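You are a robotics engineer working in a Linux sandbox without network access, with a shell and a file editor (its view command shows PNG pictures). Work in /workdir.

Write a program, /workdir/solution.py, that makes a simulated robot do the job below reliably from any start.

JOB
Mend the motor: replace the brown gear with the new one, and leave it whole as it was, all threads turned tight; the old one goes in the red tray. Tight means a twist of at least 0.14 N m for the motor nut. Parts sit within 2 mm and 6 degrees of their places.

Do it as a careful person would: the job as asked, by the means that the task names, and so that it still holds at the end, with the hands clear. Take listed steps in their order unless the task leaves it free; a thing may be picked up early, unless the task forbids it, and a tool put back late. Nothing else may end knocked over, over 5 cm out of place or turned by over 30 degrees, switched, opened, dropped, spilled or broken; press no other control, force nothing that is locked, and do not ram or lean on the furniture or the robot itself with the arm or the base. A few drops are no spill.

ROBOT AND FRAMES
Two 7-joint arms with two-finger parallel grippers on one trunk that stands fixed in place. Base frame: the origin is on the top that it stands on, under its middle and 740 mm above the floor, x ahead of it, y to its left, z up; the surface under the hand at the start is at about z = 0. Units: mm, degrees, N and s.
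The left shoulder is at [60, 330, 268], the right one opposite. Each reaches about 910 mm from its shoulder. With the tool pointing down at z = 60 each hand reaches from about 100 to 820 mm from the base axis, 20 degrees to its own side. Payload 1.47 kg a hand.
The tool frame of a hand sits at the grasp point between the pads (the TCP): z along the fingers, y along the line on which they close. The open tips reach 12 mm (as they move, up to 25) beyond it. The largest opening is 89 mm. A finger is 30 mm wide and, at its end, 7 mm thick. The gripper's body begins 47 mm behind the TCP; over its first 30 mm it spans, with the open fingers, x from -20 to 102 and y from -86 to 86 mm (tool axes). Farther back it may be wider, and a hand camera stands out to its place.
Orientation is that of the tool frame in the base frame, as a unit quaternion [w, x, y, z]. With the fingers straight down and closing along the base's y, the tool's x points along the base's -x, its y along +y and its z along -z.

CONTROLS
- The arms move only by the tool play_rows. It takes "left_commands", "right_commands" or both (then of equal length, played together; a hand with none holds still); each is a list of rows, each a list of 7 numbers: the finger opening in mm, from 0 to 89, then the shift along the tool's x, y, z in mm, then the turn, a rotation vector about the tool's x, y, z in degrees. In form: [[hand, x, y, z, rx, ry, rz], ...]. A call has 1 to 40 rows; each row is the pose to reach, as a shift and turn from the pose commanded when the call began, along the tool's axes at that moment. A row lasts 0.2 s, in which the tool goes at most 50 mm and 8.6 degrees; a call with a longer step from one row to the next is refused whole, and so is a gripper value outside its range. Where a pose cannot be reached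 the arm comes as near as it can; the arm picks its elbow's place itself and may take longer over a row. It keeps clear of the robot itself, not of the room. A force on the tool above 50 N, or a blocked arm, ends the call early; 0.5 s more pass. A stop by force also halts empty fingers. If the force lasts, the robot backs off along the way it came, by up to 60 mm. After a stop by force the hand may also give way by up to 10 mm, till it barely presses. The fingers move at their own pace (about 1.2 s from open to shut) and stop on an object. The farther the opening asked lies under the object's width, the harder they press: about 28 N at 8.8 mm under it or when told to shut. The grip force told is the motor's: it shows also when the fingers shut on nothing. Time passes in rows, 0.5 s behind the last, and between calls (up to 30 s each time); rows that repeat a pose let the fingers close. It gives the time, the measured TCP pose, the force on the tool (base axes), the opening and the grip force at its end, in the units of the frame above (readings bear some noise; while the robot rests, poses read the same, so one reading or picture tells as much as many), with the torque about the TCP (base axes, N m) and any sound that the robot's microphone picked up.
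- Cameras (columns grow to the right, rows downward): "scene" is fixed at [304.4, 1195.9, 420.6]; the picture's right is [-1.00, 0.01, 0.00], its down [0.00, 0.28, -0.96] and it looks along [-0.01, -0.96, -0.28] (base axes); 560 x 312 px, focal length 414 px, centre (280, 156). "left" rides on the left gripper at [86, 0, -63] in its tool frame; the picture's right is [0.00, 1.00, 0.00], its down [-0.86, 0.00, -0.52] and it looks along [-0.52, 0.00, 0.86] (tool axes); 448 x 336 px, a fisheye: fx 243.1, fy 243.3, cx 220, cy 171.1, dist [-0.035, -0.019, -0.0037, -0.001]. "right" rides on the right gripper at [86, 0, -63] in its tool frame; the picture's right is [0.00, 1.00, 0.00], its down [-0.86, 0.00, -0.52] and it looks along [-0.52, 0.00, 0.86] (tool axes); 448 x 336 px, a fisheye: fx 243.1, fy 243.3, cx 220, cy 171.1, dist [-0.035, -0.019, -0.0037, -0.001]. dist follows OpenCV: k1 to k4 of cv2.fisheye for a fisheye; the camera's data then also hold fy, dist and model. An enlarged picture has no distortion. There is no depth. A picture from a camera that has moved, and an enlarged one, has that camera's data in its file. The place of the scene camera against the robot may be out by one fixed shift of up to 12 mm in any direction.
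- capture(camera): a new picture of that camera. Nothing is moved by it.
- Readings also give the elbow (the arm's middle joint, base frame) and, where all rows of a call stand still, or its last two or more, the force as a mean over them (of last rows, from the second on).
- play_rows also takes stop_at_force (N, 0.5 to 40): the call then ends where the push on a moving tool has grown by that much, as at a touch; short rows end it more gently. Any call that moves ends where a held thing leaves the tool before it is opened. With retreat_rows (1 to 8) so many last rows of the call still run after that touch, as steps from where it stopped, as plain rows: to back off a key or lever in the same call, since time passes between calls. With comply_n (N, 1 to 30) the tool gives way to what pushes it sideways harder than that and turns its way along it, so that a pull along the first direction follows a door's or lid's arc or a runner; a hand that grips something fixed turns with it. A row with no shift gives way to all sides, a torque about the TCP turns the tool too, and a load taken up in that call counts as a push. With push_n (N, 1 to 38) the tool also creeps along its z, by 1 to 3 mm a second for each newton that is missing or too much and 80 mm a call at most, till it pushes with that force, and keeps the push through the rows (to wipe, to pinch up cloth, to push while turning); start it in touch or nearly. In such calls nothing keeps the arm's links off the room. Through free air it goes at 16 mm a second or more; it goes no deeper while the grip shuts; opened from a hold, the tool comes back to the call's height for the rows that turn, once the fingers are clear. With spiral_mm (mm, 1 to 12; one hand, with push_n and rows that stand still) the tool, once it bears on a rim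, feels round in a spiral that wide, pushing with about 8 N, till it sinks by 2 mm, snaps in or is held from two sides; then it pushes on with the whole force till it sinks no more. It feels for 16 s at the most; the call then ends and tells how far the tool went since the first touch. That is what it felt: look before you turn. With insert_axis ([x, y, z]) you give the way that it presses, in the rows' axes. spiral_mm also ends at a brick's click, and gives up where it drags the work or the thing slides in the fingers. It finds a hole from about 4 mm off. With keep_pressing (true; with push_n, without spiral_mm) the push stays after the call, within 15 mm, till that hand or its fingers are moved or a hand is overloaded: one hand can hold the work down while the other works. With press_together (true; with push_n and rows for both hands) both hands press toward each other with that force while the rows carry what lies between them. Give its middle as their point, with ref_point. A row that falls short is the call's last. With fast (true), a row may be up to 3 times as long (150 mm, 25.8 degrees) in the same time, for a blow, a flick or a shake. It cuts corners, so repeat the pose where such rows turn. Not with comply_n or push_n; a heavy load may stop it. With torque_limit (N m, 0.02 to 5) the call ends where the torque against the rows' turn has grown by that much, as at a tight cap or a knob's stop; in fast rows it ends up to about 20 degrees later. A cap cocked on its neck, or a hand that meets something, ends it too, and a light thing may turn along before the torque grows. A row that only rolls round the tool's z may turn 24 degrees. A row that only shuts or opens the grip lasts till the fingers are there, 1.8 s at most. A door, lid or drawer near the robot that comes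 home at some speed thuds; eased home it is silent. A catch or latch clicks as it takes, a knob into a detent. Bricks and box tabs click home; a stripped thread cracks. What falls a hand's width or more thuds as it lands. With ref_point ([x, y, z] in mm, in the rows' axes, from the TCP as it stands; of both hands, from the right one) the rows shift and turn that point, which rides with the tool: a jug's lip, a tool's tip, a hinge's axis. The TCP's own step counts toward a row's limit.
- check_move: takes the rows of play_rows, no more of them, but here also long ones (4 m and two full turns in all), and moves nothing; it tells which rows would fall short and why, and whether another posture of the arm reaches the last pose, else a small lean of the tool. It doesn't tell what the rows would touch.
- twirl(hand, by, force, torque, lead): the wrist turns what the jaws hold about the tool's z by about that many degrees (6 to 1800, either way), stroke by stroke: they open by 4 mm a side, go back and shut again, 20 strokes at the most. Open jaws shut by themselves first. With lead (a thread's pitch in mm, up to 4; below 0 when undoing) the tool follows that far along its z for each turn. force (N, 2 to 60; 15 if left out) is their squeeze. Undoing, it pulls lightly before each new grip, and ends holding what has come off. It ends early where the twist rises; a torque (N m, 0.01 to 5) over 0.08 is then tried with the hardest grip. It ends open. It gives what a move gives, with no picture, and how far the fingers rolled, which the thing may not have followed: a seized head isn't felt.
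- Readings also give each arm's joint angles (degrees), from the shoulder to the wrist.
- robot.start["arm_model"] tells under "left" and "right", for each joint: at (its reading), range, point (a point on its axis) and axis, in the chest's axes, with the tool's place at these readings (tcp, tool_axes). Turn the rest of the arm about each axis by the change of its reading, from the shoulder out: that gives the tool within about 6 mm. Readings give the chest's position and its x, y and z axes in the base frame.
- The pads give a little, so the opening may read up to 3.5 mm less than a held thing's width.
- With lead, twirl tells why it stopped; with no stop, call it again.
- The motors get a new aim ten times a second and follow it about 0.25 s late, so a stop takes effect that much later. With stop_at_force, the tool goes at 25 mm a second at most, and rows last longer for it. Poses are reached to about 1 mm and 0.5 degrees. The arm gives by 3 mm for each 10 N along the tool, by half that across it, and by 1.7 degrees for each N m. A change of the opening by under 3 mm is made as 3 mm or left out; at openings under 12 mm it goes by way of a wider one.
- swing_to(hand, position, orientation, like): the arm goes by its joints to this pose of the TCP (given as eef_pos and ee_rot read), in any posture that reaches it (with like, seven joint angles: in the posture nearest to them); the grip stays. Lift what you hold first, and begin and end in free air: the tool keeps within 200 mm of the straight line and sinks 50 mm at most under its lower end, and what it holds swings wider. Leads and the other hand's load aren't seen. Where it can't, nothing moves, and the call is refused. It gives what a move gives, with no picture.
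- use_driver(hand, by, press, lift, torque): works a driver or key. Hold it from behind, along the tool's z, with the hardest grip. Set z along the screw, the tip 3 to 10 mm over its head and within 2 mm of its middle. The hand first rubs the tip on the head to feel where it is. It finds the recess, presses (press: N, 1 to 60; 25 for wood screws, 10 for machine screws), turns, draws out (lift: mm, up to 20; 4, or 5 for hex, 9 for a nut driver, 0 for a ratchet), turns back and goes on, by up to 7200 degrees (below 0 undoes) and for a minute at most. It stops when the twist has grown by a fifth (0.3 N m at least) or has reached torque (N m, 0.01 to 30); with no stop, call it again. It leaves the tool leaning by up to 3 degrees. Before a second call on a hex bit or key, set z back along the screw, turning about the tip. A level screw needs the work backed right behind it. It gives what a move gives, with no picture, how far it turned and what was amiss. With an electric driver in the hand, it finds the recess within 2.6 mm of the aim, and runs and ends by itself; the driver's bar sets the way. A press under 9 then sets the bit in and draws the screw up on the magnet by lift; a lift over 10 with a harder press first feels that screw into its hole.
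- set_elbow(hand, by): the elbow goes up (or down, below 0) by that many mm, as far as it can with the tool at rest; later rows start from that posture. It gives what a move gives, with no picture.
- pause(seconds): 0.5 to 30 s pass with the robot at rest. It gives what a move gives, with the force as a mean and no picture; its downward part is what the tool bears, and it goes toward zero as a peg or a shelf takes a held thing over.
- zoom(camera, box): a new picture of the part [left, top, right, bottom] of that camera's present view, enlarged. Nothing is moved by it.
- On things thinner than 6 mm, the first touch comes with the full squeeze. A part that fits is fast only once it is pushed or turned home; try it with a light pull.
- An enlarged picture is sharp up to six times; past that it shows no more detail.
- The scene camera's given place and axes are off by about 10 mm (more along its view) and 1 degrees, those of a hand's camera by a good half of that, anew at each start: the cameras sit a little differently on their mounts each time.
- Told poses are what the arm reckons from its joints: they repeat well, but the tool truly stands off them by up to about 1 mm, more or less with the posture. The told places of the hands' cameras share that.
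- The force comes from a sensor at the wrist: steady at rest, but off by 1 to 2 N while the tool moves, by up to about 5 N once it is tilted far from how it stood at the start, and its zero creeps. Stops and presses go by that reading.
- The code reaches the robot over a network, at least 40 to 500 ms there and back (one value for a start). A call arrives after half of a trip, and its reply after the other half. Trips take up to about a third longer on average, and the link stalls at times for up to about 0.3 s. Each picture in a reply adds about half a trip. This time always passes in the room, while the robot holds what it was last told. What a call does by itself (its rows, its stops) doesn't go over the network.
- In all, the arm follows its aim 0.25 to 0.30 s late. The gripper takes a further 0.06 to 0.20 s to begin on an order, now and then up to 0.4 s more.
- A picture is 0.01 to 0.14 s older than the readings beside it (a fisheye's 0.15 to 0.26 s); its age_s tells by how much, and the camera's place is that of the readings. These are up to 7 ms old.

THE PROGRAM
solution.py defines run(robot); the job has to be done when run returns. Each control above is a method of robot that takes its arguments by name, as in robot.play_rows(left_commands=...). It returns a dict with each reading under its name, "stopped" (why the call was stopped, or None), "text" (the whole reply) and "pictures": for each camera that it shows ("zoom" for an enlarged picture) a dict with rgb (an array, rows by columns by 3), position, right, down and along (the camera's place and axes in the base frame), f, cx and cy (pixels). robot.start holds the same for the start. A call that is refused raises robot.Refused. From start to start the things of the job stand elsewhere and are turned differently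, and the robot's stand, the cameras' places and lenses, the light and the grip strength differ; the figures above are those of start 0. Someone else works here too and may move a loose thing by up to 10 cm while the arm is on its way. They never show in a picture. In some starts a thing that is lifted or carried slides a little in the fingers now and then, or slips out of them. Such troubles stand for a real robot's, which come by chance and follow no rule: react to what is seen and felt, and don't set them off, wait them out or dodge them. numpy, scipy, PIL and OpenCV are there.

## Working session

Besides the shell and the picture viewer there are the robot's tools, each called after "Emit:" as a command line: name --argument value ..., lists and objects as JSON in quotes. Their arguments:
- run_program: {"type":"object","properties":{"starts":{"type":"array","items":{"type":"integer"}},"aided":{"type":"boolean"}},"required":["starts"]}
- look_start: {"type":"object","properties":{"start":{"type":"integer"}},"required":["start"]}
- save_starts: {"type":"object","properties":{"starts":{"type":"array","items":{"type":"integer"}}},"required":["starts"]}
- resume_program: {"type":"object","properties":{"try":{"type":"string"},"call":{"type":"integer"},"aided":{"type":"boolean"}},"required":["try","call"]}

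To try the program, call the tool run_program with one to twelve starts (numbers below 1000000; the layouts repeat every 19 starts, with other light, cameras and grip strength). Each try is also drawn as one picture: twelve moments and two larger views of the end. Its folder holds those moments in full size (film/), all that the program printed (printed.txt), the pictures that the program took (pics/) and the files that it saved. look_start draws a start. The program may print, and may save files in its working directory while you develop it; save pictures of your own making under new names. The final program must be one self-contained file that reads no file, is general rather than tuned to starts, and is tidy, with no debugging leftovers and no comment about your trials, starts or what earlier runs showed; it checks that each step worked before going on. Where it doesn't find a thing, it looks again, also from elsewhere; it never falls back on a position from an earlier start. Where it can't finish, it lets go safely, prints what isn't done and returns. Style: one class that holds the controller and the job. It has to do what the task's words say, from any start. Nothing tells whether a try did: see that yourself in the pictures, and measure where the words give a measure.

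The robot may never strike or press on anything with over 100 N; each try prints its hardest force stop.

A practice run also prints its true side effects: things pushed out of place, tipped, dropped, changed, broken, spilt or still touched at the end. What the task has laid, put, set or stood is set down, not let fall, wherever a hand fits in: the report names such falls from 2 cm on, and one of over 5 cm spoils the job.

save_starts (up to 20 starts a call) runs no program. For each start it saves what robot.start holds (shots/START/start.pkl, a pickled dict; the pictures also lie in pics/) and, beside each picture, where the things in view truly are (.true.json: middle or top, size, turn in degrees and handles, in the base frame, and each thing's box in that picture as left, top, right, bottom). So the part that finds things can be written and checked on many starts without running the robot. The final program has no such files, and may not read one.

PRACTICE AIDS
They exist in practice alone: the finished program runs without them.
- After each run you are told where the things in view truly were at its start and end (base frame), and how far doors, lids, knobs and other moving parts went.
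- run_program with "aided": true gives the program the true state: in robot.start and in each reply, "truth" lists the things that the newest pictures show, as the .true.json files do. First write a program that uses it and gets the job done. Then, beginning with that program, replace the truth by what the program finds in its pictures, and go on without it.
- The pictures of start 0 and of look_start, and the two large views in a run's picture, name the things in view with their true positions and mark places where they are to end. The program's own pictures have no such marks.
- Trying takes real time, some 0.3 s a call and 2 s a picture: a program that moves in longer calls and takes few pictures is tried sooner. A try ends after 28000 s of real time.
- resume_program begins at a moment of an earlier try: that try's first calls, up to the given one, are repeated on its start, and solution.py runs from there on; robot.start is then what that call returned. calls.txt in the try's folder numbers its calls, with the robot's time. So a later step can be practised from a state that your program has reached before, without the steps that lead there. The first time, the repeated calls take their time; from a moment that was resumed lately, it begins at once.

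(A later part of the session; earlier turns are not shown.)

View /tmp/m_left0.png

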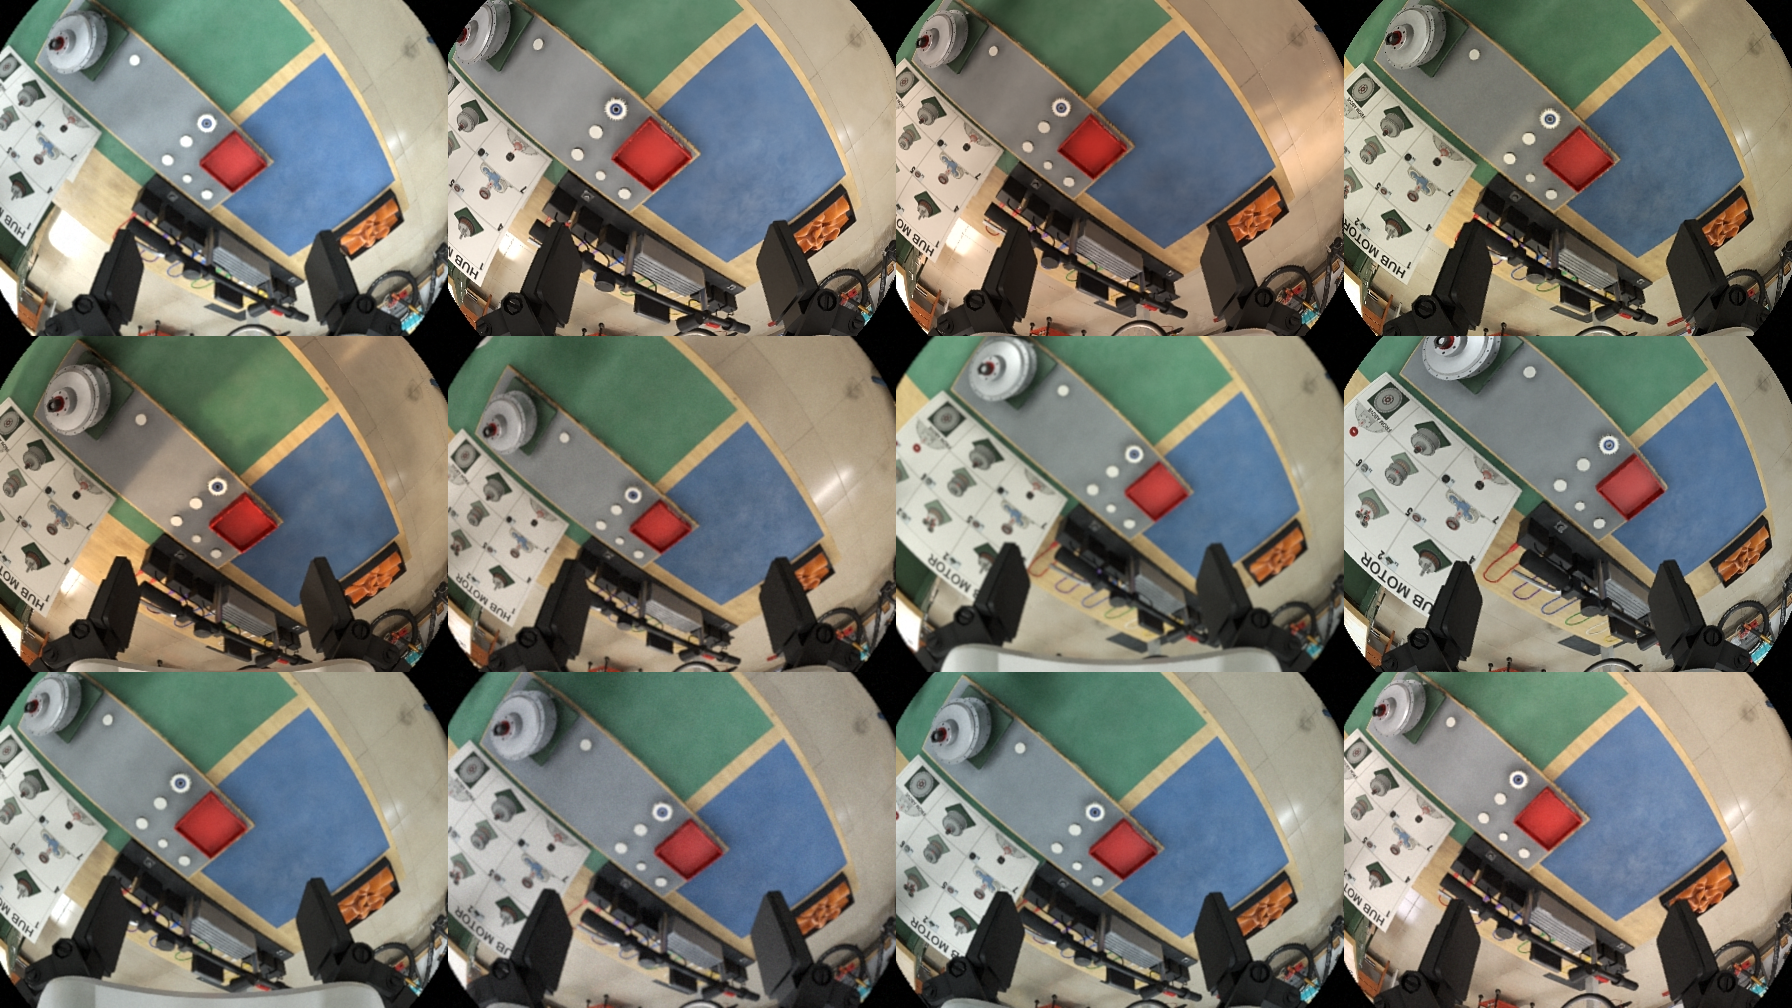

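View /tmp/m_scene0.png

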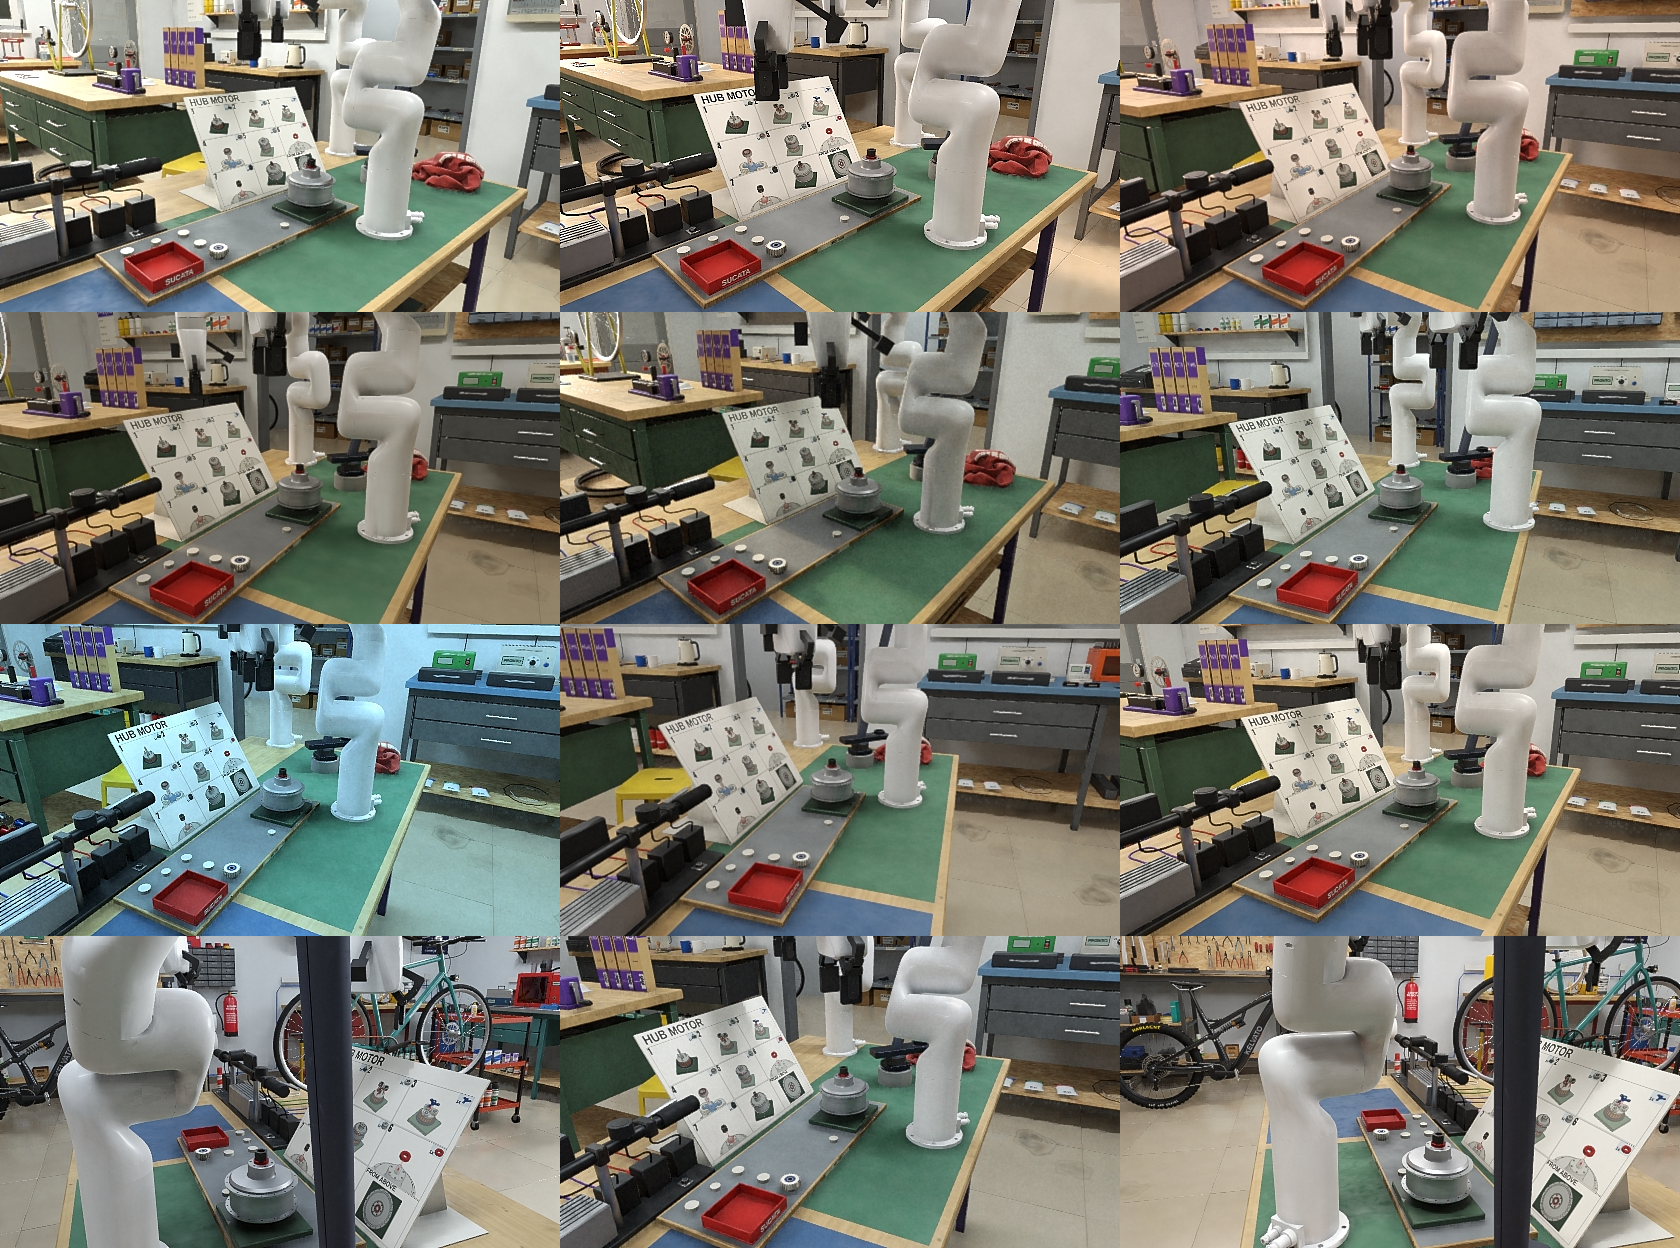

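```bash
mkdir -p /workdir/dev; cd /workdir; cat > dev/base.py <<'EOF'
import numpy as np, cv2, pickle, time
from scipy.spatial.transform import Rotation as Rot

def quat_to_R(q):
    return Rot.from_quat([q[1], q[2], q[3], q[0]]).as_matrix()
def R_to_quat(R):
    x, y, z, w = Rot.from_matrix(R).as_quat()
    return [float(w), float(x), float(y), float(z)]
def down(yaw, pitch=0.0):
    """tool down; yaw 0: tool x along -x"""
    R0 = np.diag([-1.0, 1.0, -1.0])
    return Rot.from_euler('z', yaw, degrees=True).as_matrix() @ R0 @ Rot.from_euler('y', pitch, degrees=True).as_matrix()

class Arm:
    def __init__(s, robot, hand='left'):
        s.r = robot; s.h = hand; s.last = robot.start
        s.p = np.array(s.last[hand + '_eef_pos'], float); s.R = quat_to_R(s.last[hand + '_ee_rot'])
        s.grip = s.last[hand + '_gripper_width']
        s.n = 0
    def sync(s):
        s.p = np.array(s.last[s.h + '_eef_pos'], float); s.R = quat_to_R(s.last[s.h + '_ee_rot'])
    def rows(s, p, R, grip, step, ang):
        dp = s.R.T @ (np.array(p, float) - s.p)
        rv = Rot.from_matrix(s.R.T @ R).as_rotvec(degrees=True)
        n = max(1, int(np.ceil(max(np.linalg.norm(dp) / step, np.linalg.norm(rv) / ang))))
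        return [[float(grip)] + [float(v) for v in dp * (i + 1) / n] + [float(v) for v in rv * (i + 1) / n] for i in range(n)]
    def show(s, tag=''):
        l = s.last; h = s.h
        print(f"{tag} t={l['t']} p={l[h+'_eef_pos']} q={l[h+'_ee_rot']} F={l[h+'_wrist_force']} M={l[h+'_moment']} w={l[h+'_gripper_width']} g={l[h+'_grip_force']} j={l[h+'_joint angles']} stop={l['stopped']}")
    def go(s, p=None, R=None, grip=None, step=30, ang=8, hold=1, tag='', **kw):
        p = s.p if p is None else np.array(p, float); R = s.R if R is None else R
        grip = s.grip if grip is None else grip
        rows = s.rows(p, R, grip, step, ang)
        assert len(rows) + hold <= 40, len(rows)
        rows += [rows[-1]] * hold
        s.last = s.r.play_rows(**{s.h + '_commands': rows}, **kw)
        s.grip = grip
        if s.last['stopped'] or 'push_n' in kw: s.sync()
        else: s.p, s.R = p, R
        s.show(tag)
        return s.last
    def save(s, rep, name):
        pickle.dump(rep, open(name + '.pkl', 'wb'))
EOF
cat > dev/e1.py <<'EOF'
def run(robot):
    a = Arm(robot)
    r = robot.zoom(camera='scene', box=[175, 85, 335, 215]); print(r['text']); print({k:v for k,v in r['pictures']['zoom'].items() if k!='rgb'}, r['pictures']['zoom']['rgb'].shape)
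    robot.zoom(camera='scene', box=[270, 145, 360, 235])
    robot.zoom(camera='scene', box=[110, 205, 250, 300])
    # look at leaflet with left camera: tool pitched
    r = a.go([330, 300, 330], down(-45)); print(r['text']); print(r['pictures'].keys())
    r = a.go([350, 230, 330], down(-45, -20))
    r = robot.capture(camera='left'); print(r['text'])
    robot.zoom(camera='left', box=[100, 60, 340, 240])
EOF
cat dev/base.py dev/e1.py > solution.py
```

```text
(no output)
```

Emit:
run_program --starts '[0]' --aided true

```text
start 0: the program ran to its end; ended at 6 s after 7 calls; force stops 0; side effects: none; picture: runs/002_start0/film.png
truly, at the start (base frame, mm): gear middle [416.0, 496.0, 26.0], turned -135.0 degrees; motor shell middle [227.0, 261.0, 83.0], turned -135.0 degrees; red axle washer middle [227.0, 261.0, 124.0], turned -135.0 degrees; motor nut middle [227.0, 261.0, 134.0], turned -135.0 degrees; red tray top [504.0, 549.0, 16.0], turned -135.0 degrees; hub motor leaflet middle [363.0, 42.0, 133.0], turned -134.0 degrees; red tray middle [504.0, 549.0, 24.0], turned -135.0 degrees; motor parts board middle [373.0, 362.0, 10.0], turned -135.0 degrees; motor core middle [227.0, 261.0, 74.0], turned -135.0 degrees
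truly, at the end (base frame, mm): gear middle [416.0, 496.0, 26.0], turned -135.0 degrees; motor shell middle [227.0, 261.0, 83.0], turned -135.0 degrees; red axle washer middle [227.0, 261.0, 124.0], turned -135.0 degrees; motor nut middle [227.0, 261.0, 134.0], turned -135.0 degrees; red tray top [504.0, 549.0, 16.0], turned -135.0 degrees; hub motor leaflet middle [363.0, 42.0, 133.0], turned -134.0 degrees; motor core middle [227.0, 261.0, 74.0], turned -135.0 degrees; motor parts board middle [373.0, 362.0, 10.0], turned -135.0 degrees
2.40 times; it has an f, cx and cy of its own
{'position': array([ 304.4, 1195.9,  420.6]), 'right': array([-1.    ,  0.0072,  0.    ]), 'down': array([ 0.002 ,  0.2791, -0.9603]), 'along': array([-0.0069, -0.9602, -0.2791]), 'f': 992.9, 'cx': 340.0, 'cy': 170.4, 'age_s': 0.032} (312, 560, 3)
 t=3.6 p=[329.2, 300.0, 330.1] q=[0.0, 0.382, 0.924, 0.0] F=[-0.2, 0.1, 0.1] M=[-0.01, -0.04, -0.01] w=88.9 g=0.1 j=[-28.3, -45.5, 22.3, 134.3, 15.7, 89.1, 122.6] stop=None
t: 3.6
left_eef_pos: [329.2, 300.0, 330.1]
left_ee_rot: [0.0, 0.382, 0.924, 0.0]
left_wrist_force: [-0.2, 0.1, 0.1]
left_moment: [-0.01, -0.04, -0.01]
left_gripper_width: 88.9
left_grip_force: 0.1
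left_joint angles: [-28.3, -45.5, 22.3, 134.3, 15.7, 89.1, 122.6]
left_elbow: [-85.0, 229.3, 508.0]
right_eef_pos: [315.3, 57.7, 415.5]
right_ee_rot: [0.0, 0.0, 1.0, -0.001]
right_wrist_force: [0.1, -0.1, -0.1]
right_moment: [0.01, 0.02, -0.01]
right_gripper_width: 88.9
right_grip_force: 0.0
right_joint angles: [52.4, 0.0, 4.3, 86.0, 0.0, 94.1, -123.3]
right_elbow: [89.0, -285.9, 560.9]
left joints allow a turn about the tool's z of: [360.0, -90.0]
chest position: [-0.1, 0.1, 267.9]
chest axes: [[1.0, 0.0, 0.0], [0.0, 1.0, 0.0], [0.0, 0.0, 1.0]]
dict_keys([])
 t=5.2 p=[349.7, 230.1, 330.7] q=[0.16, 0.376, 0.91, -0.064] F=[-0.1, 0.1, -0.2] M=[-0.02, -0.02, -0.01] w=88.9 g=0.0 j=[-22.2, -53.9, 20.8, 143.1, 33.1, 77.6, 123.3] stop=None
taken
```

```bash
cd /workdir; ls -R runs/002_start0; cat runs/002_start0/calls.txt; head -8 runs/002_start0/printed.txt | cut -c1-400
cat > dev/mont.py <<'EOF'
import sys
from PIL import Image, ImageDraw
def mont(files, out, n=3, scale=1.0):
    ims=[Image.open(f).convert('RGB') for f in files]
    ims=[i.resize((int(i.width*scale),int(i.height*scale)),Image.LANCZOS) for i in ims]
    w=max(i.width for i in ims); h=max(i.height for i in ims)
    n=min(n,len(ims))
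    im=Image.new('RGB',(w*n,h*((len(ims)+n-1)//n)))
    for k,i in enumerate(ims):
        ImageDraw.Draw(i).text((3,3),'/'.join(files[k].split('/')[-3::2]),fill=(255,255,0))
        im.paste(i,((k%n)*w,(k//n)*h))
    im.save(out)
if __name__=='__main__':
    mont(sys.argv[4:], sys.argv[1], int(sys.argv[2]), float(sys.argv[3]))
EOF
python3 dev/mont.py /tmp/m.png 3 1.0 $(ls runs/002_start0/pics/*.png | grep -v 000_)
```

```text
runs/002_start0:
calls.txt
film
film.png
pics
printed.txt
solution.py

runs/002_start0/film:
00_0s.png
01_0s.png
02_0s.png
03_5s.png
04_5s.png
05_5s.png
06_5s.png
07_5s.png
08_5s.png
09_6s.png
10_6s.png
11_6s.png

runs/002_start0/pics:
000_left.json
000_left.png
000_right.json
000_right.png
000_scene.json
000_scene.png
001_zoom.json
001_zoom.png
002_zoom.json
002_zoom.png
003_zoom.json
003_zoom.png
007_left.json
007_left.png
008_zoom.json
008_zoom.png
1 0.2 s zoom
2 0.6 s zoom
3 0.9 s zoom
4 3.6 s play_rows
5 5.2 s play_rows
6 5.5 s capture
7 5.8 s zoom
2.40 times; it has an f, cx and cy of its own
{'position': array([ 304.4, 1195.9,  420.6]), 'right': array([-1.    ,  0.0072,  0.    ]), 'down': array([ 0.002 ,  0.2791, -0.9603]), 'along': array([-0.0069, -0.9602, -0.2791]), 'f': 992.9, 'cx': 340.0, 'cy': 170.4, 'age_s': 0.032} (312, 560, 3)
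 t=3.6 p=[329.2, 300.0, 330.1] q=[0.0, 0.382, 0.924, 0.0] F=[-0.2, 0.1, 0.1] M=[-0.01, -0.04, -0.01] w=88.9 g=0.1 j=[-28.3, -45.5, 22.3, 134.3, 15.7, 89.1, 122.6] stop=None
t: 3.6
left_eef_pos: [329.2, 300.0, 330.1]
left_ee_rot: [0.0, 0.382, 0.924, 0.0]
left_wrist_force: [-0.2, 0.1, 0.1]
left_moment: [-0.01, -0.04, -0.01]
```

View /tmp/m.png

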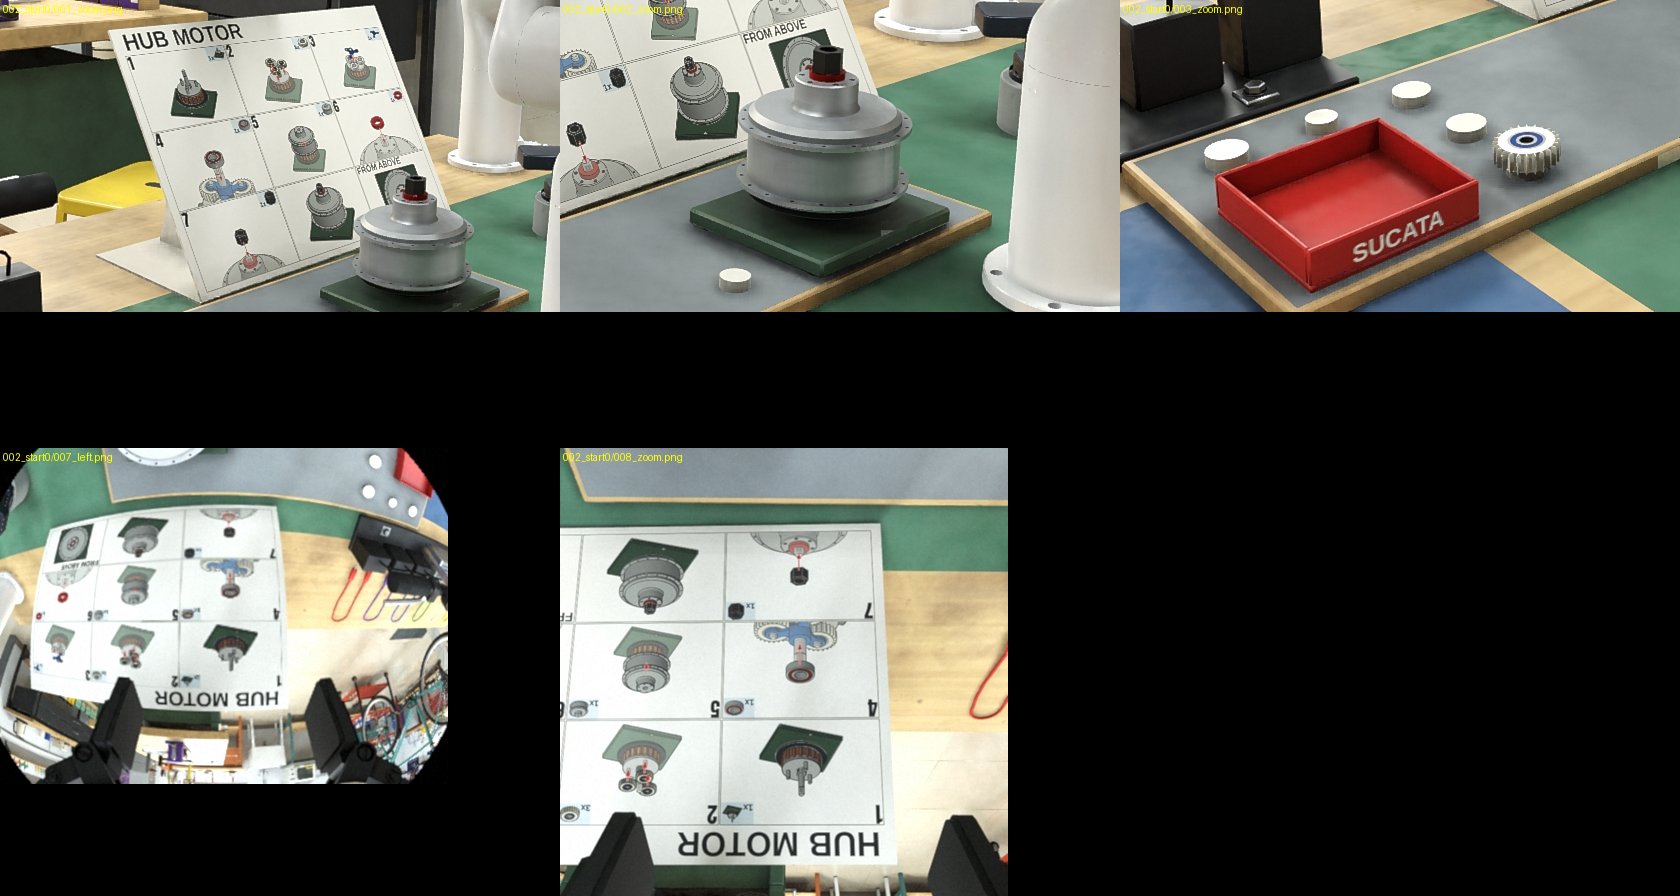

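```bash
cd /workdir; cat > dev/e1.py <<'EOF'
def run(robot):
    a = Arm(robot)
    r = a.go([330, 300, 330], down(-45))
    r = a.go([350, 230, 330], down(-45, -20))
    for (u,v) in [(228,200),(128,200),(58,200),(228,140),(132,140),(58,140),(232,84),(138,88),(72,95)]:
        robot.zoom(camera='left', box=[u-48, v-36, u+48, v+36])
EOF
cat dev/base.py dev/e1.py > solution.py
```

```text
(no output)
```

Emit:
run_program --starts '[0]'

```text
start 0: the program ran to its end; ended at 8 s after 11 calls; force stops 0; side effects: none; picture: runs/003_start0/film.png
truly, at the start (base frame, mm): gear middle [416.0, 496.0, 26.0], turned -135.0 degrees; motor shell middle [227.0, 261.0, 83.0], turned -135.0 degrees; red axle washer middle [227.0, 261.0, 124.0], turned -135.0 degrees; motor nut middle [227.0, 261.0, 134.0], turned -135.0 degrees; red tray top [504.0, 549.0, 16.0], turned -135.0 degrees; hub motor leaflet middle [363.0, 42.0, 133.0], turned -134.0 degrees; red tray middle [504.0, 549.0, 24.0], turned -135.0 degrees; motor parts board middle [373.0, 362.0, 10.0], turned -135.0 degrees; motor core middle [227.0, 261.0, 74.0], turned -135.0 degrees
truly, at the end (base frame, mm): gear middle [416.0, 496.0, 26.0], turned -135.0 degrees; motor shell middle [227.0, 261.0, 83.0], turned -135.0 degrees; red axle washer middle [227.0, 261.0, 124.0], turned -135.0 degrees; motor nut middle [227.0, 261.0, 134.0], turned -135.0 degrees; red tray top [504.0, 549.0, 16.0], turned -135.0 degrees; hub motor leaflet middle [363.0, 42.0, 133.0], turned -134.0 degrees; motor core middle [227.0, 261.0, 74.0], turned -135.0 degrees; motor parts board middle [373.0, 362.0, 10.0], turned -135.0 degrees
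 t=2.5 p=[329.1, 299.8, 330.2] q=[-0.001, 0.383, 0.924, 0.001] F=[0.1, -0.1, 0.1] M=[0.02, 0.0, -0.01] w=88.9 g=0.1 j=[-28.3, -45.6, 22.4, 134.2, 15.6, 89.1, 122.5] stop=None
 t=4.1 p=[349.6, 230.4, 330.1] q=[0.161, 0.376, 0.91, -0.067] F=[0.2, 0.2, 0.1] M=[-0.02, 0.03, -0.02] w=88.9 g=0.0 j=[-22.1, -53.8, 20.6, 143.3, 33.2, 77.5, 123.1] stop=None
```

```bash
cd /workdir; python3 -c "
from PIL import Image
import glob
fs=sorted(glob.glob('runs/003_start0/pics/*zoom.png'))
im=Image.new('RGB',(448*3,336*3))
for k,f in enumerate(fs): im.paste(Image.open(f).rotate(180),((k%3)*448,(k//3)*336))
im.resize((1792,1344),Image.LANCZOS).save('/tmp/m.png')"
```

```text
(no output)
```

View /tmp/m.png

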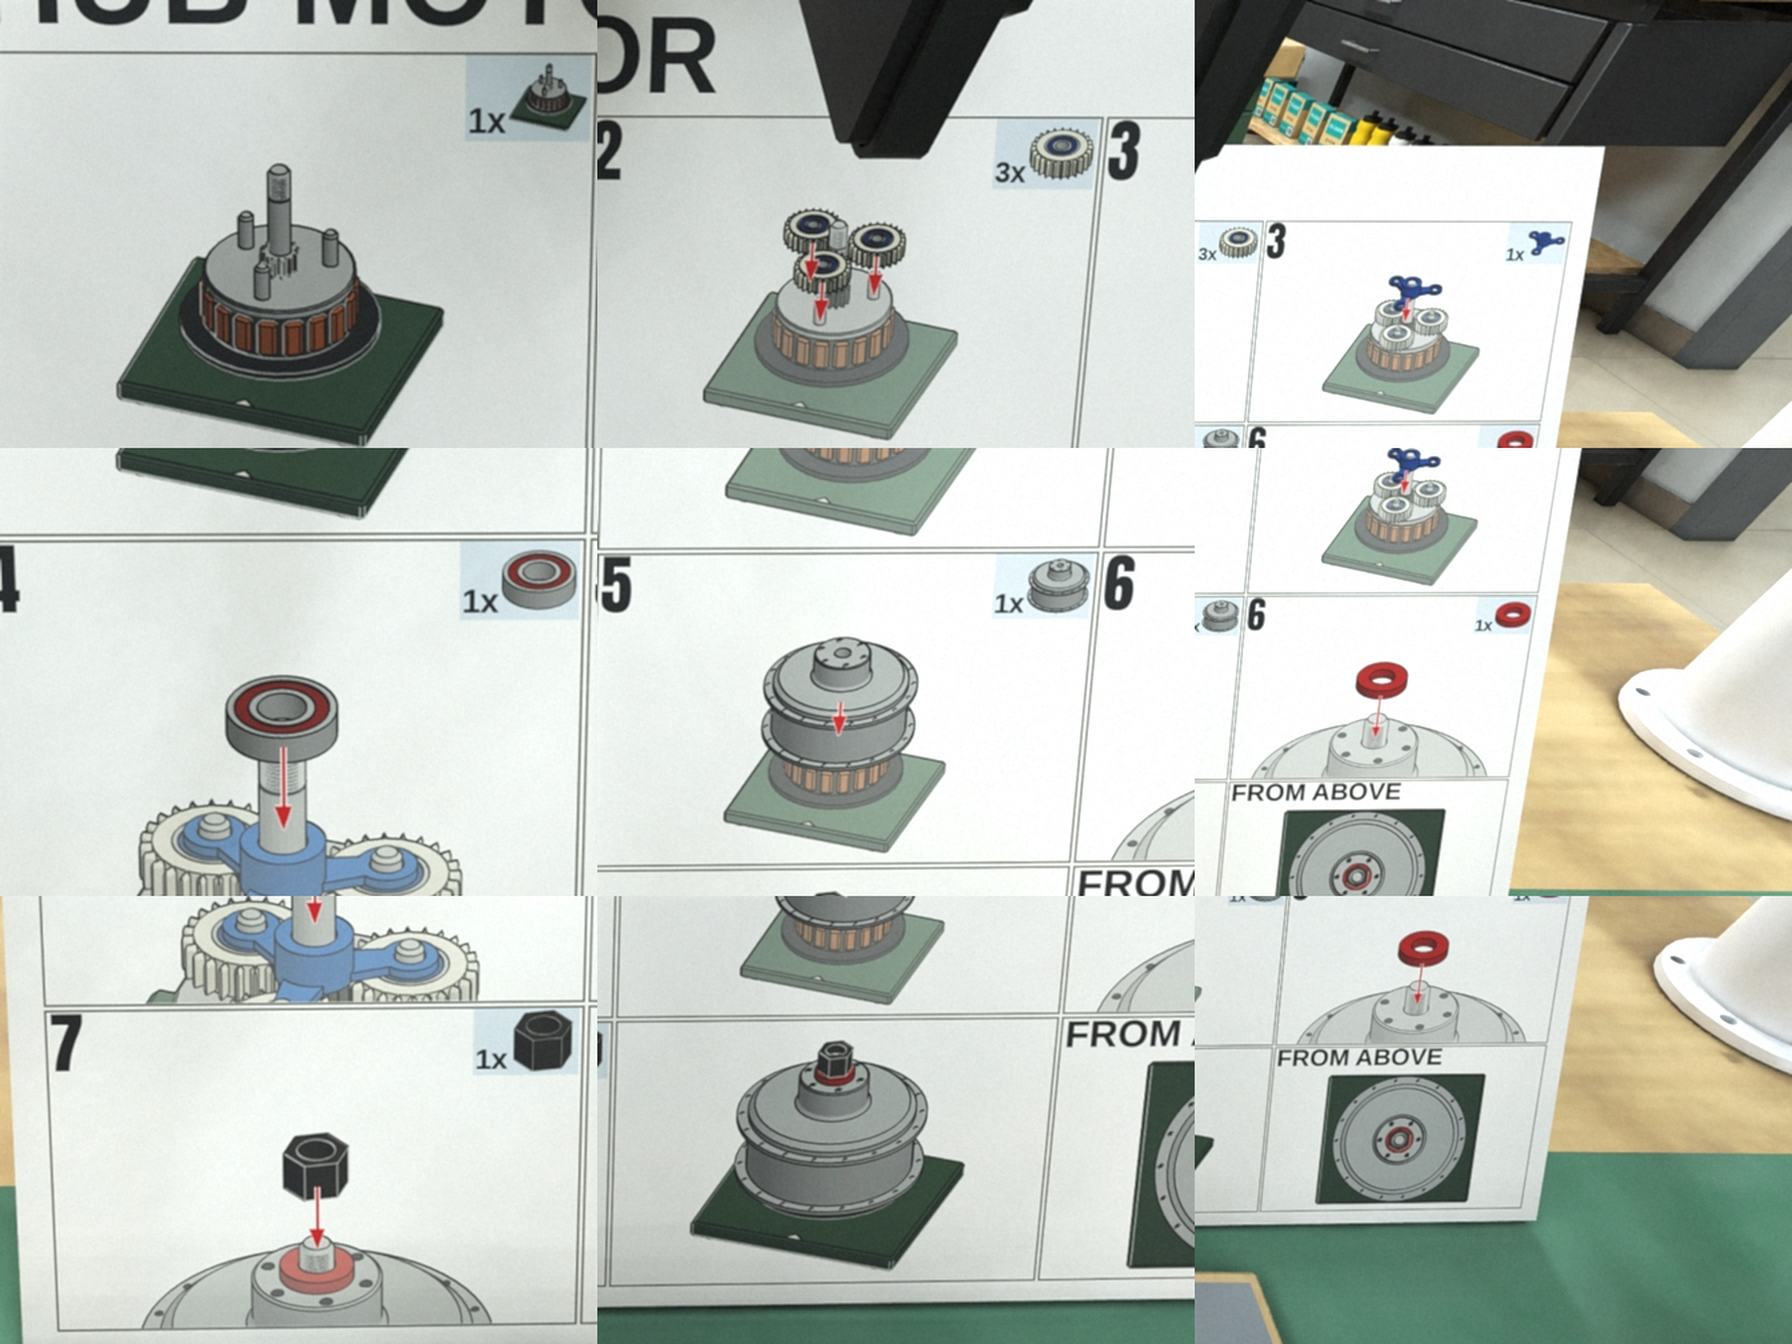

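```bash
cd /workdir; cat > dev/e2.py <<'EOF'
def run(robot):
    a = Arm(robot)
    r = a.go([360, 380, 250], down(-135))
    c = robot.capture(camera='left'); a.save(c,'board'); print(c.get('truth'))
    for w in [89, 70, 55, 45, 38, 30, 25, 19, 10, 0]:
        a.go([360, 360, 45], grip=w, hold=4, tag=f'w{w}')
        a.go([360, 360, 15], step=1.0, hold=0, stop_at_force=3, tag='touch'); print(a.last['text'].split('\n')[0:2])
        a.last = robot.pause(seconds=0.5); a.show('rest')
        if w in (89, 38, 19, 0):
            a.go([360, 360, 100]); robot.capture(camera='left')
    a.go([360, 360, 250], grip=89)
    a.go([227, 261, 220]); c = robot.capture(camera='left')
    robot.zoom(camera='left', box=[170, 100, 270, 175])
    a.go([227, 261, 180]); c = robot.capture(camera='left')
    robot.zoom(camera='left', box=[170, 130, 270, 205])
    for yaw in (-90, -60, -180, -225, -270, -315):
        print(yaw, robot.check_move(left_commands=a.rows([227,261,100], down(yaw), 60, 50, 20))['text'])
EOF
cat dev/base.py dev/e2.py > solution.py
```

```text
(no output)
```

Emit:
run_program --starts '[0]' --aided true

```text
start 0: the program ran to its end; ended at 86 s after 53 calls; force stops 0; side effects: none; picture: runs/004_start0/film.png
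truly, at the start (base frame, mm): gear middle [416.0, 496.0, 26.0], turned -135.0 degrees; motor shell middle [227.0, 261.0, 83.0], turned -135.0 degrees; red axle washer middle [227.0, 261.0, 124.0], turned -135.0 degrees; motor nut middle [227.0, 261.0, 134.0], turned -135.0 degrees; red tray top [504.0, 549.0, 16.0], turned -135.0 degrees; hub motor leaflet middle [363.0, 42.0, 133.0], turned -134.0 degrees; red tray middle [504.0, 549.0, 24.0], turned -135.0 degrees; motor parts board middle [373.0, 362.0, 10.0], turned -135.0 degrees; motor core middle [227.0, 261.0, 74.0], turned -135.0 degrees
truly, at the end (base frame, mm): gear middle [416.0, 496.0, 26.0], turned -135.0 degrees; motor shell middle [227.0, 261.0, 83.0], turned -135.0 degrees; red axle washer middle [227.0, 261.0, 124.0], turned -135.0 degrees; motor nut middle [227.0, 261.0, 134.0], turned -135.0 degrees; red tray top [504.0, 549.0, 16.0], turned -135.0 degrees; motor core middle [227.0, 261.0, 74.0], turned -135.0 degrees; motor parts board middle [373.0, 362.0, 10.0], turned -135.0 degrees; hub motor leaflet middle [363.0, 42.0, 133.0], turned -134.0 degrees; red tray middle [504.0, 549.0, 24.0], turned -135.0 degrees
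 6.5, 160.6, 3.8, 39.9, 36.4] stop=None
w10 t=65.3 p=[359.6, 359.8, 44.9] q=[0.001, 0.924, 0.384, -0.001] F=[0.1, -0.1, -0.1] M=[0.02, 0.02, 0.0] w=10.1 g=0.1 j=[-12.3, -9.1, 7.1, 163.0, 2.9, 26.1, 37.2] stop=None
touch t=68.2 p=[360.1, 360.0, 37.2] q=[0.001, 0.924, 0.384, -0.001] F=[-0.4, -0.1, 0.5] M=[0.03, -0.04, 0.0] w=10.1 g=0.0 j=[-12.4, -7.2, 7.2, 163.1, 2.6, 24.2, 37.4] stop=stopped in row 10 (left hand): the force on the tool changed by as much as was asked; the commanded pose now lies on the row's line, as far along as the tool got
['t: 68.2', 'left_eef_pos: [360.1, 360.0, 37.2]']
rest t=69.4 p=[360.2, 360.0, 37.2] q=[0.001, 0.924, 0.384, -0.001] F=[-0.1, -0.1, 0.0] M=[0.02, -0.01, 0.0] w=10.1 g=0.1 j=[-12.4, -7.2, 7.2, 163.1, 2.6, 24.2, 37.4] stop=None
w0 t=71.2 p=[360.0, 359.9, 44.6] q=[0.001, 0.924, 0.384, -0.001] F=[0.0, 0.1, -0.2] M=[-0.01, 0.01, -0.01] w=0.0 g=23.2 j=[-12.3, -9.0, 7.1, 163.0, 2.9, 26.1, 37.2] stop=None
touch t=74.1 p=[359.2, 360.0, 36.6] q=[0.001, 0.924, 0.384, -0.001] F=[0.3, 0.0, 0.3] M=[0.0, -0.01, 0.0] w=0.0 g=21.7 j=[-12.4, -7.2, 7.2, 163.2, 2.6, 24.0, 37.4] stop=stopped in row 11 (left hand): the force on the tool changed by as much as was asked; the commanded pose now lies on the row's line, as far along as the tool got
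['t: 74.1', 'left_eef_pos: [359.2, 360.0, 36.6]']
rest t=75.4 p=[359.2, 360.0, 36.6] q=[0.001, 0.924, 0.384, -0.001] F=[-0.2, 0.1, 0.3] M=[0.01, -0.02, 0.0] w=0.0 g=21.9 j=[-12.4, -7.2, 7.2, 163.2, 2.6, 24.0, 37.4] stop=None
 t=77.0 p=[360.2, 359.9, 99.9] q=[0.001, 0.924, 0.384, -0.001] F=[0.1, 0.0, -0.1] M=[0.01, 0.02, -0.01] w=0.0 g=22.6 j=[-11.7, -20.4, 6.4, 160.6, 3.8, 39.8, 36.5] stop=None
 t=79.5 p=[360.3, 359.1, 250.2] q=[0.001, 0.924, 0.384, -0.002] F=[-0.2, -0.1, -0.2] M=[0.02, -0.03, -0.01] w=88.9 g=0.0 j=[-11.7, -34.5, 5.1, 144.0, 3.1, 70.6, 36.5] stop=None
 t=81.7 p=[227.0, 261.5, 219.4] q=[0.0, 0.924, 0.383, -0.002] F=[0.0, 0.0, -0.4] M=[0.0, 0.0, 0.0] w=88.9 g=0.0 j=[0.3, -68.1, 15.7, 163.0, 14.7, 84.7, 49.8] stop=None
 t=83.9 p=[227.1, 261.5, 179.7] q=[0.0, 0.924, 0.383, 0.0] F=[-0.1, 0.2, -0.3] M=[-0.03, -0.02, 0.01] w=88.9 g=0.2 j=[1.8, -68.8, 18.0, 169.5, 17.1, 78.8, 50.1] stop=None
-90 every row is in reach
-60 every row is in reach
-180 every row is in reach
-225 every row is in reach
-270 every row is in reach
-315 left hand would fall short: row 7, 8, 9 (row 7: the arm would meet the robot's body; short by 3.0 mm and 6.0 degrees; another posture of the arm reaches the last pose)
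```

```bash
cd /workdir; grep -E "^(rest|touch)" runs/004_start0/printed.txt | cut -c1-130; python3 dev/mont.py /tmp/m.png 4 1.0 $(ls runs/004_start0/pics/*.png | grep -v 000_); ls runs/004_start0
```

```text
touch t=13.0 p=[359.8, 360.6, 24.5] q=[0.001, 0.924, 0.384, -0.002] F=[0.0, -0.1, 0.1] M=[0.01, 0.0, 0.0] w=88.9 g=0.0 j=[-13.0, -
rest t=14.3 p=[359.9, 360.6, 24.6] q=[0.001, 0.924, 0.384, -0.001] F=[-0.2, 0.0, 0.1] M=[0.0, -0.03, 0.0] w=88.9 g=0.0 j=[-13.0, -
touch t=22.2 p=[360.0, 359.3, 30.9] q=[0.001, 0.924, 0.384, -0.001] F=[0.0, 0.2, 0.0] M=[-0.02, -0.03, -0.01] w=70.0 g=0.0 j=[-12.
rest t=23.5 p=[360.0, 359.3, 30.9] q=[0.001, 0.924, 0.384, -0.001] F=[-0.3, 0.1, -0.2] M=[-0.01, -0.05, -0.01] w=70.0 g=0.0 j=[-12
touch t=28.6 p=[359.9, 360.3, 34.3] q=[0.001, 0.924, 0.384, -0.001] F=[0.0, 0.2, 0.2] M=[0.0, 0.0, 0.0] w=54.9 g=0.0 j=[-12.7, -6.
rest t=29.9 p=[360.0, 360.2, 34.3] q=[0.001, 0.924, 0.384, -0.001] F=[0.0, 0.0, 0.0] M=[0.01, 0.01, 0.0] w=54.9 g=0.0 j=[-12.7, -6
touch t=34.8 p=[360.2, 360.1, 35.8] q=[0.001, 0.924, 0.384, -0.001] F=[-0.1, 0.0, -0.5] M=[0.0, -0.01, 0.0] w=44.8 g=0.1 j=[-12.7,
rest t=36.0 p=[360.3, 360.2, 35.9] q=[0.001, 0.924, 0.384, -0.001] F=[-0.3, 0.0, -0.4] M=[0.01, -0.04, 0.0] w=44.8 g=0.1 j=[-12.7,
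touch t=40.6 p=[359.8, 360.0, 36.5] q=[0.001, 0.924, 0.384, -0.001] F=[0.2, 0.1, 0.3] M=[0.01, 0.01, -0.01] w=38.1 g=0.0 j=[-12.6,
rest t=41.9 p=[359.9, 360.0, 36.5] q=[0.001, 0.924, 0.384, -0.001] F=[0.0, -0.1, 0.0] M=[0.02, -0.01, 0.0] w=38.1 g=0.1 j=[-12.6, 
touch t=48.6 p=[360.1, 359.9, 37.0] q=[0.001, 0.924, 0.384, -0.001] F=[0.2, 0.1, 0.1] M=[0.0, 0.01, -0.01] w=30.1 g=0.1 j=[-12.6, 
rest t=49.8 p=[360.2, 359.9, 37.0] q=[0.001, 0.924, 0.384, -0.001] F=[0.0, 0.0, 0.2] M=[0.01, 0.0, 0.0] w=30.1 g=0.0 j=[-12.6, -7.
touch t=54.3 p=[359.7, 360.0, 37.3] q=[0.001, 0.924, 0.384, -0.001] F=[-0.3, 0.0, -0.3] M=[0.0, -0.04, 0.0] w=24.8 g=0.1 j=[-12.5,
rest t=55.6 p=[359.9, 360.0, 37.4] q=[0.001, 0.924, 0.384, -0.001] F=[-0.2, 0.0, -0.3] M=[0.01, -0.03, 0.0] w=24.8 g=0.0 j=[-12.5,
touch t=60.2 p=[360.1, 359.8, 37.3] q=[0.001, 0.924, 0.384, -0.001] F=[-0.5, 0.1, 0.5] M=[-0.01, -0.04, 0.0] w=18.9 g=0.0 j=[-12.5
rest t=61.4 p=[360.3, 359.8, 37.3] q=[0.001, 0.924, 0.384, -0.001] F=[-0.3, -0.1, 0.1] M=[0.02, -0.03, 0.0] w=18.9 g=0.0 j=[-12.5,
touch t=68.2 p=[360.1, 360.0, 37.2] q=[0.001, 0.924, 0.384, -0.001] F=[-0.4, -0.1, 0.5] M=[0.03, -0.04, 0.0] w=10.1 g=0.0 j=[-12.4
rest t=69.4 p=[360.2, 360.0, 37.2] q=[0.001, 0.924, 0.384, -0.001] F=[-0.1, -0.1, 0.0] M=[0.02, -0.01, 0.0] w=10.1 g=0.1 j=[-12.4,
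touch t=74.1 p=[359.2, 360.0, 36.6] q=[0.001, 0.924, 0.384, -0.001] F=[0.3, 0.0, 0.3] M=[0.0, -0.01, 0.0] w=0.0 g=21.7 j=[-12.4, -
rest t=75.4 p=[359.2, 360.0, 36.6] q=[0.001, 0.924, 0.384, -0.001] F=[-0.2, 0.1, 0.3] M=[0.01, -0.02, 0.0] w=0.0 g=21.9 j=[-12.4, 
board.pkl
calls.txt
film
film.png
pics
printed.txt
solution.py
```

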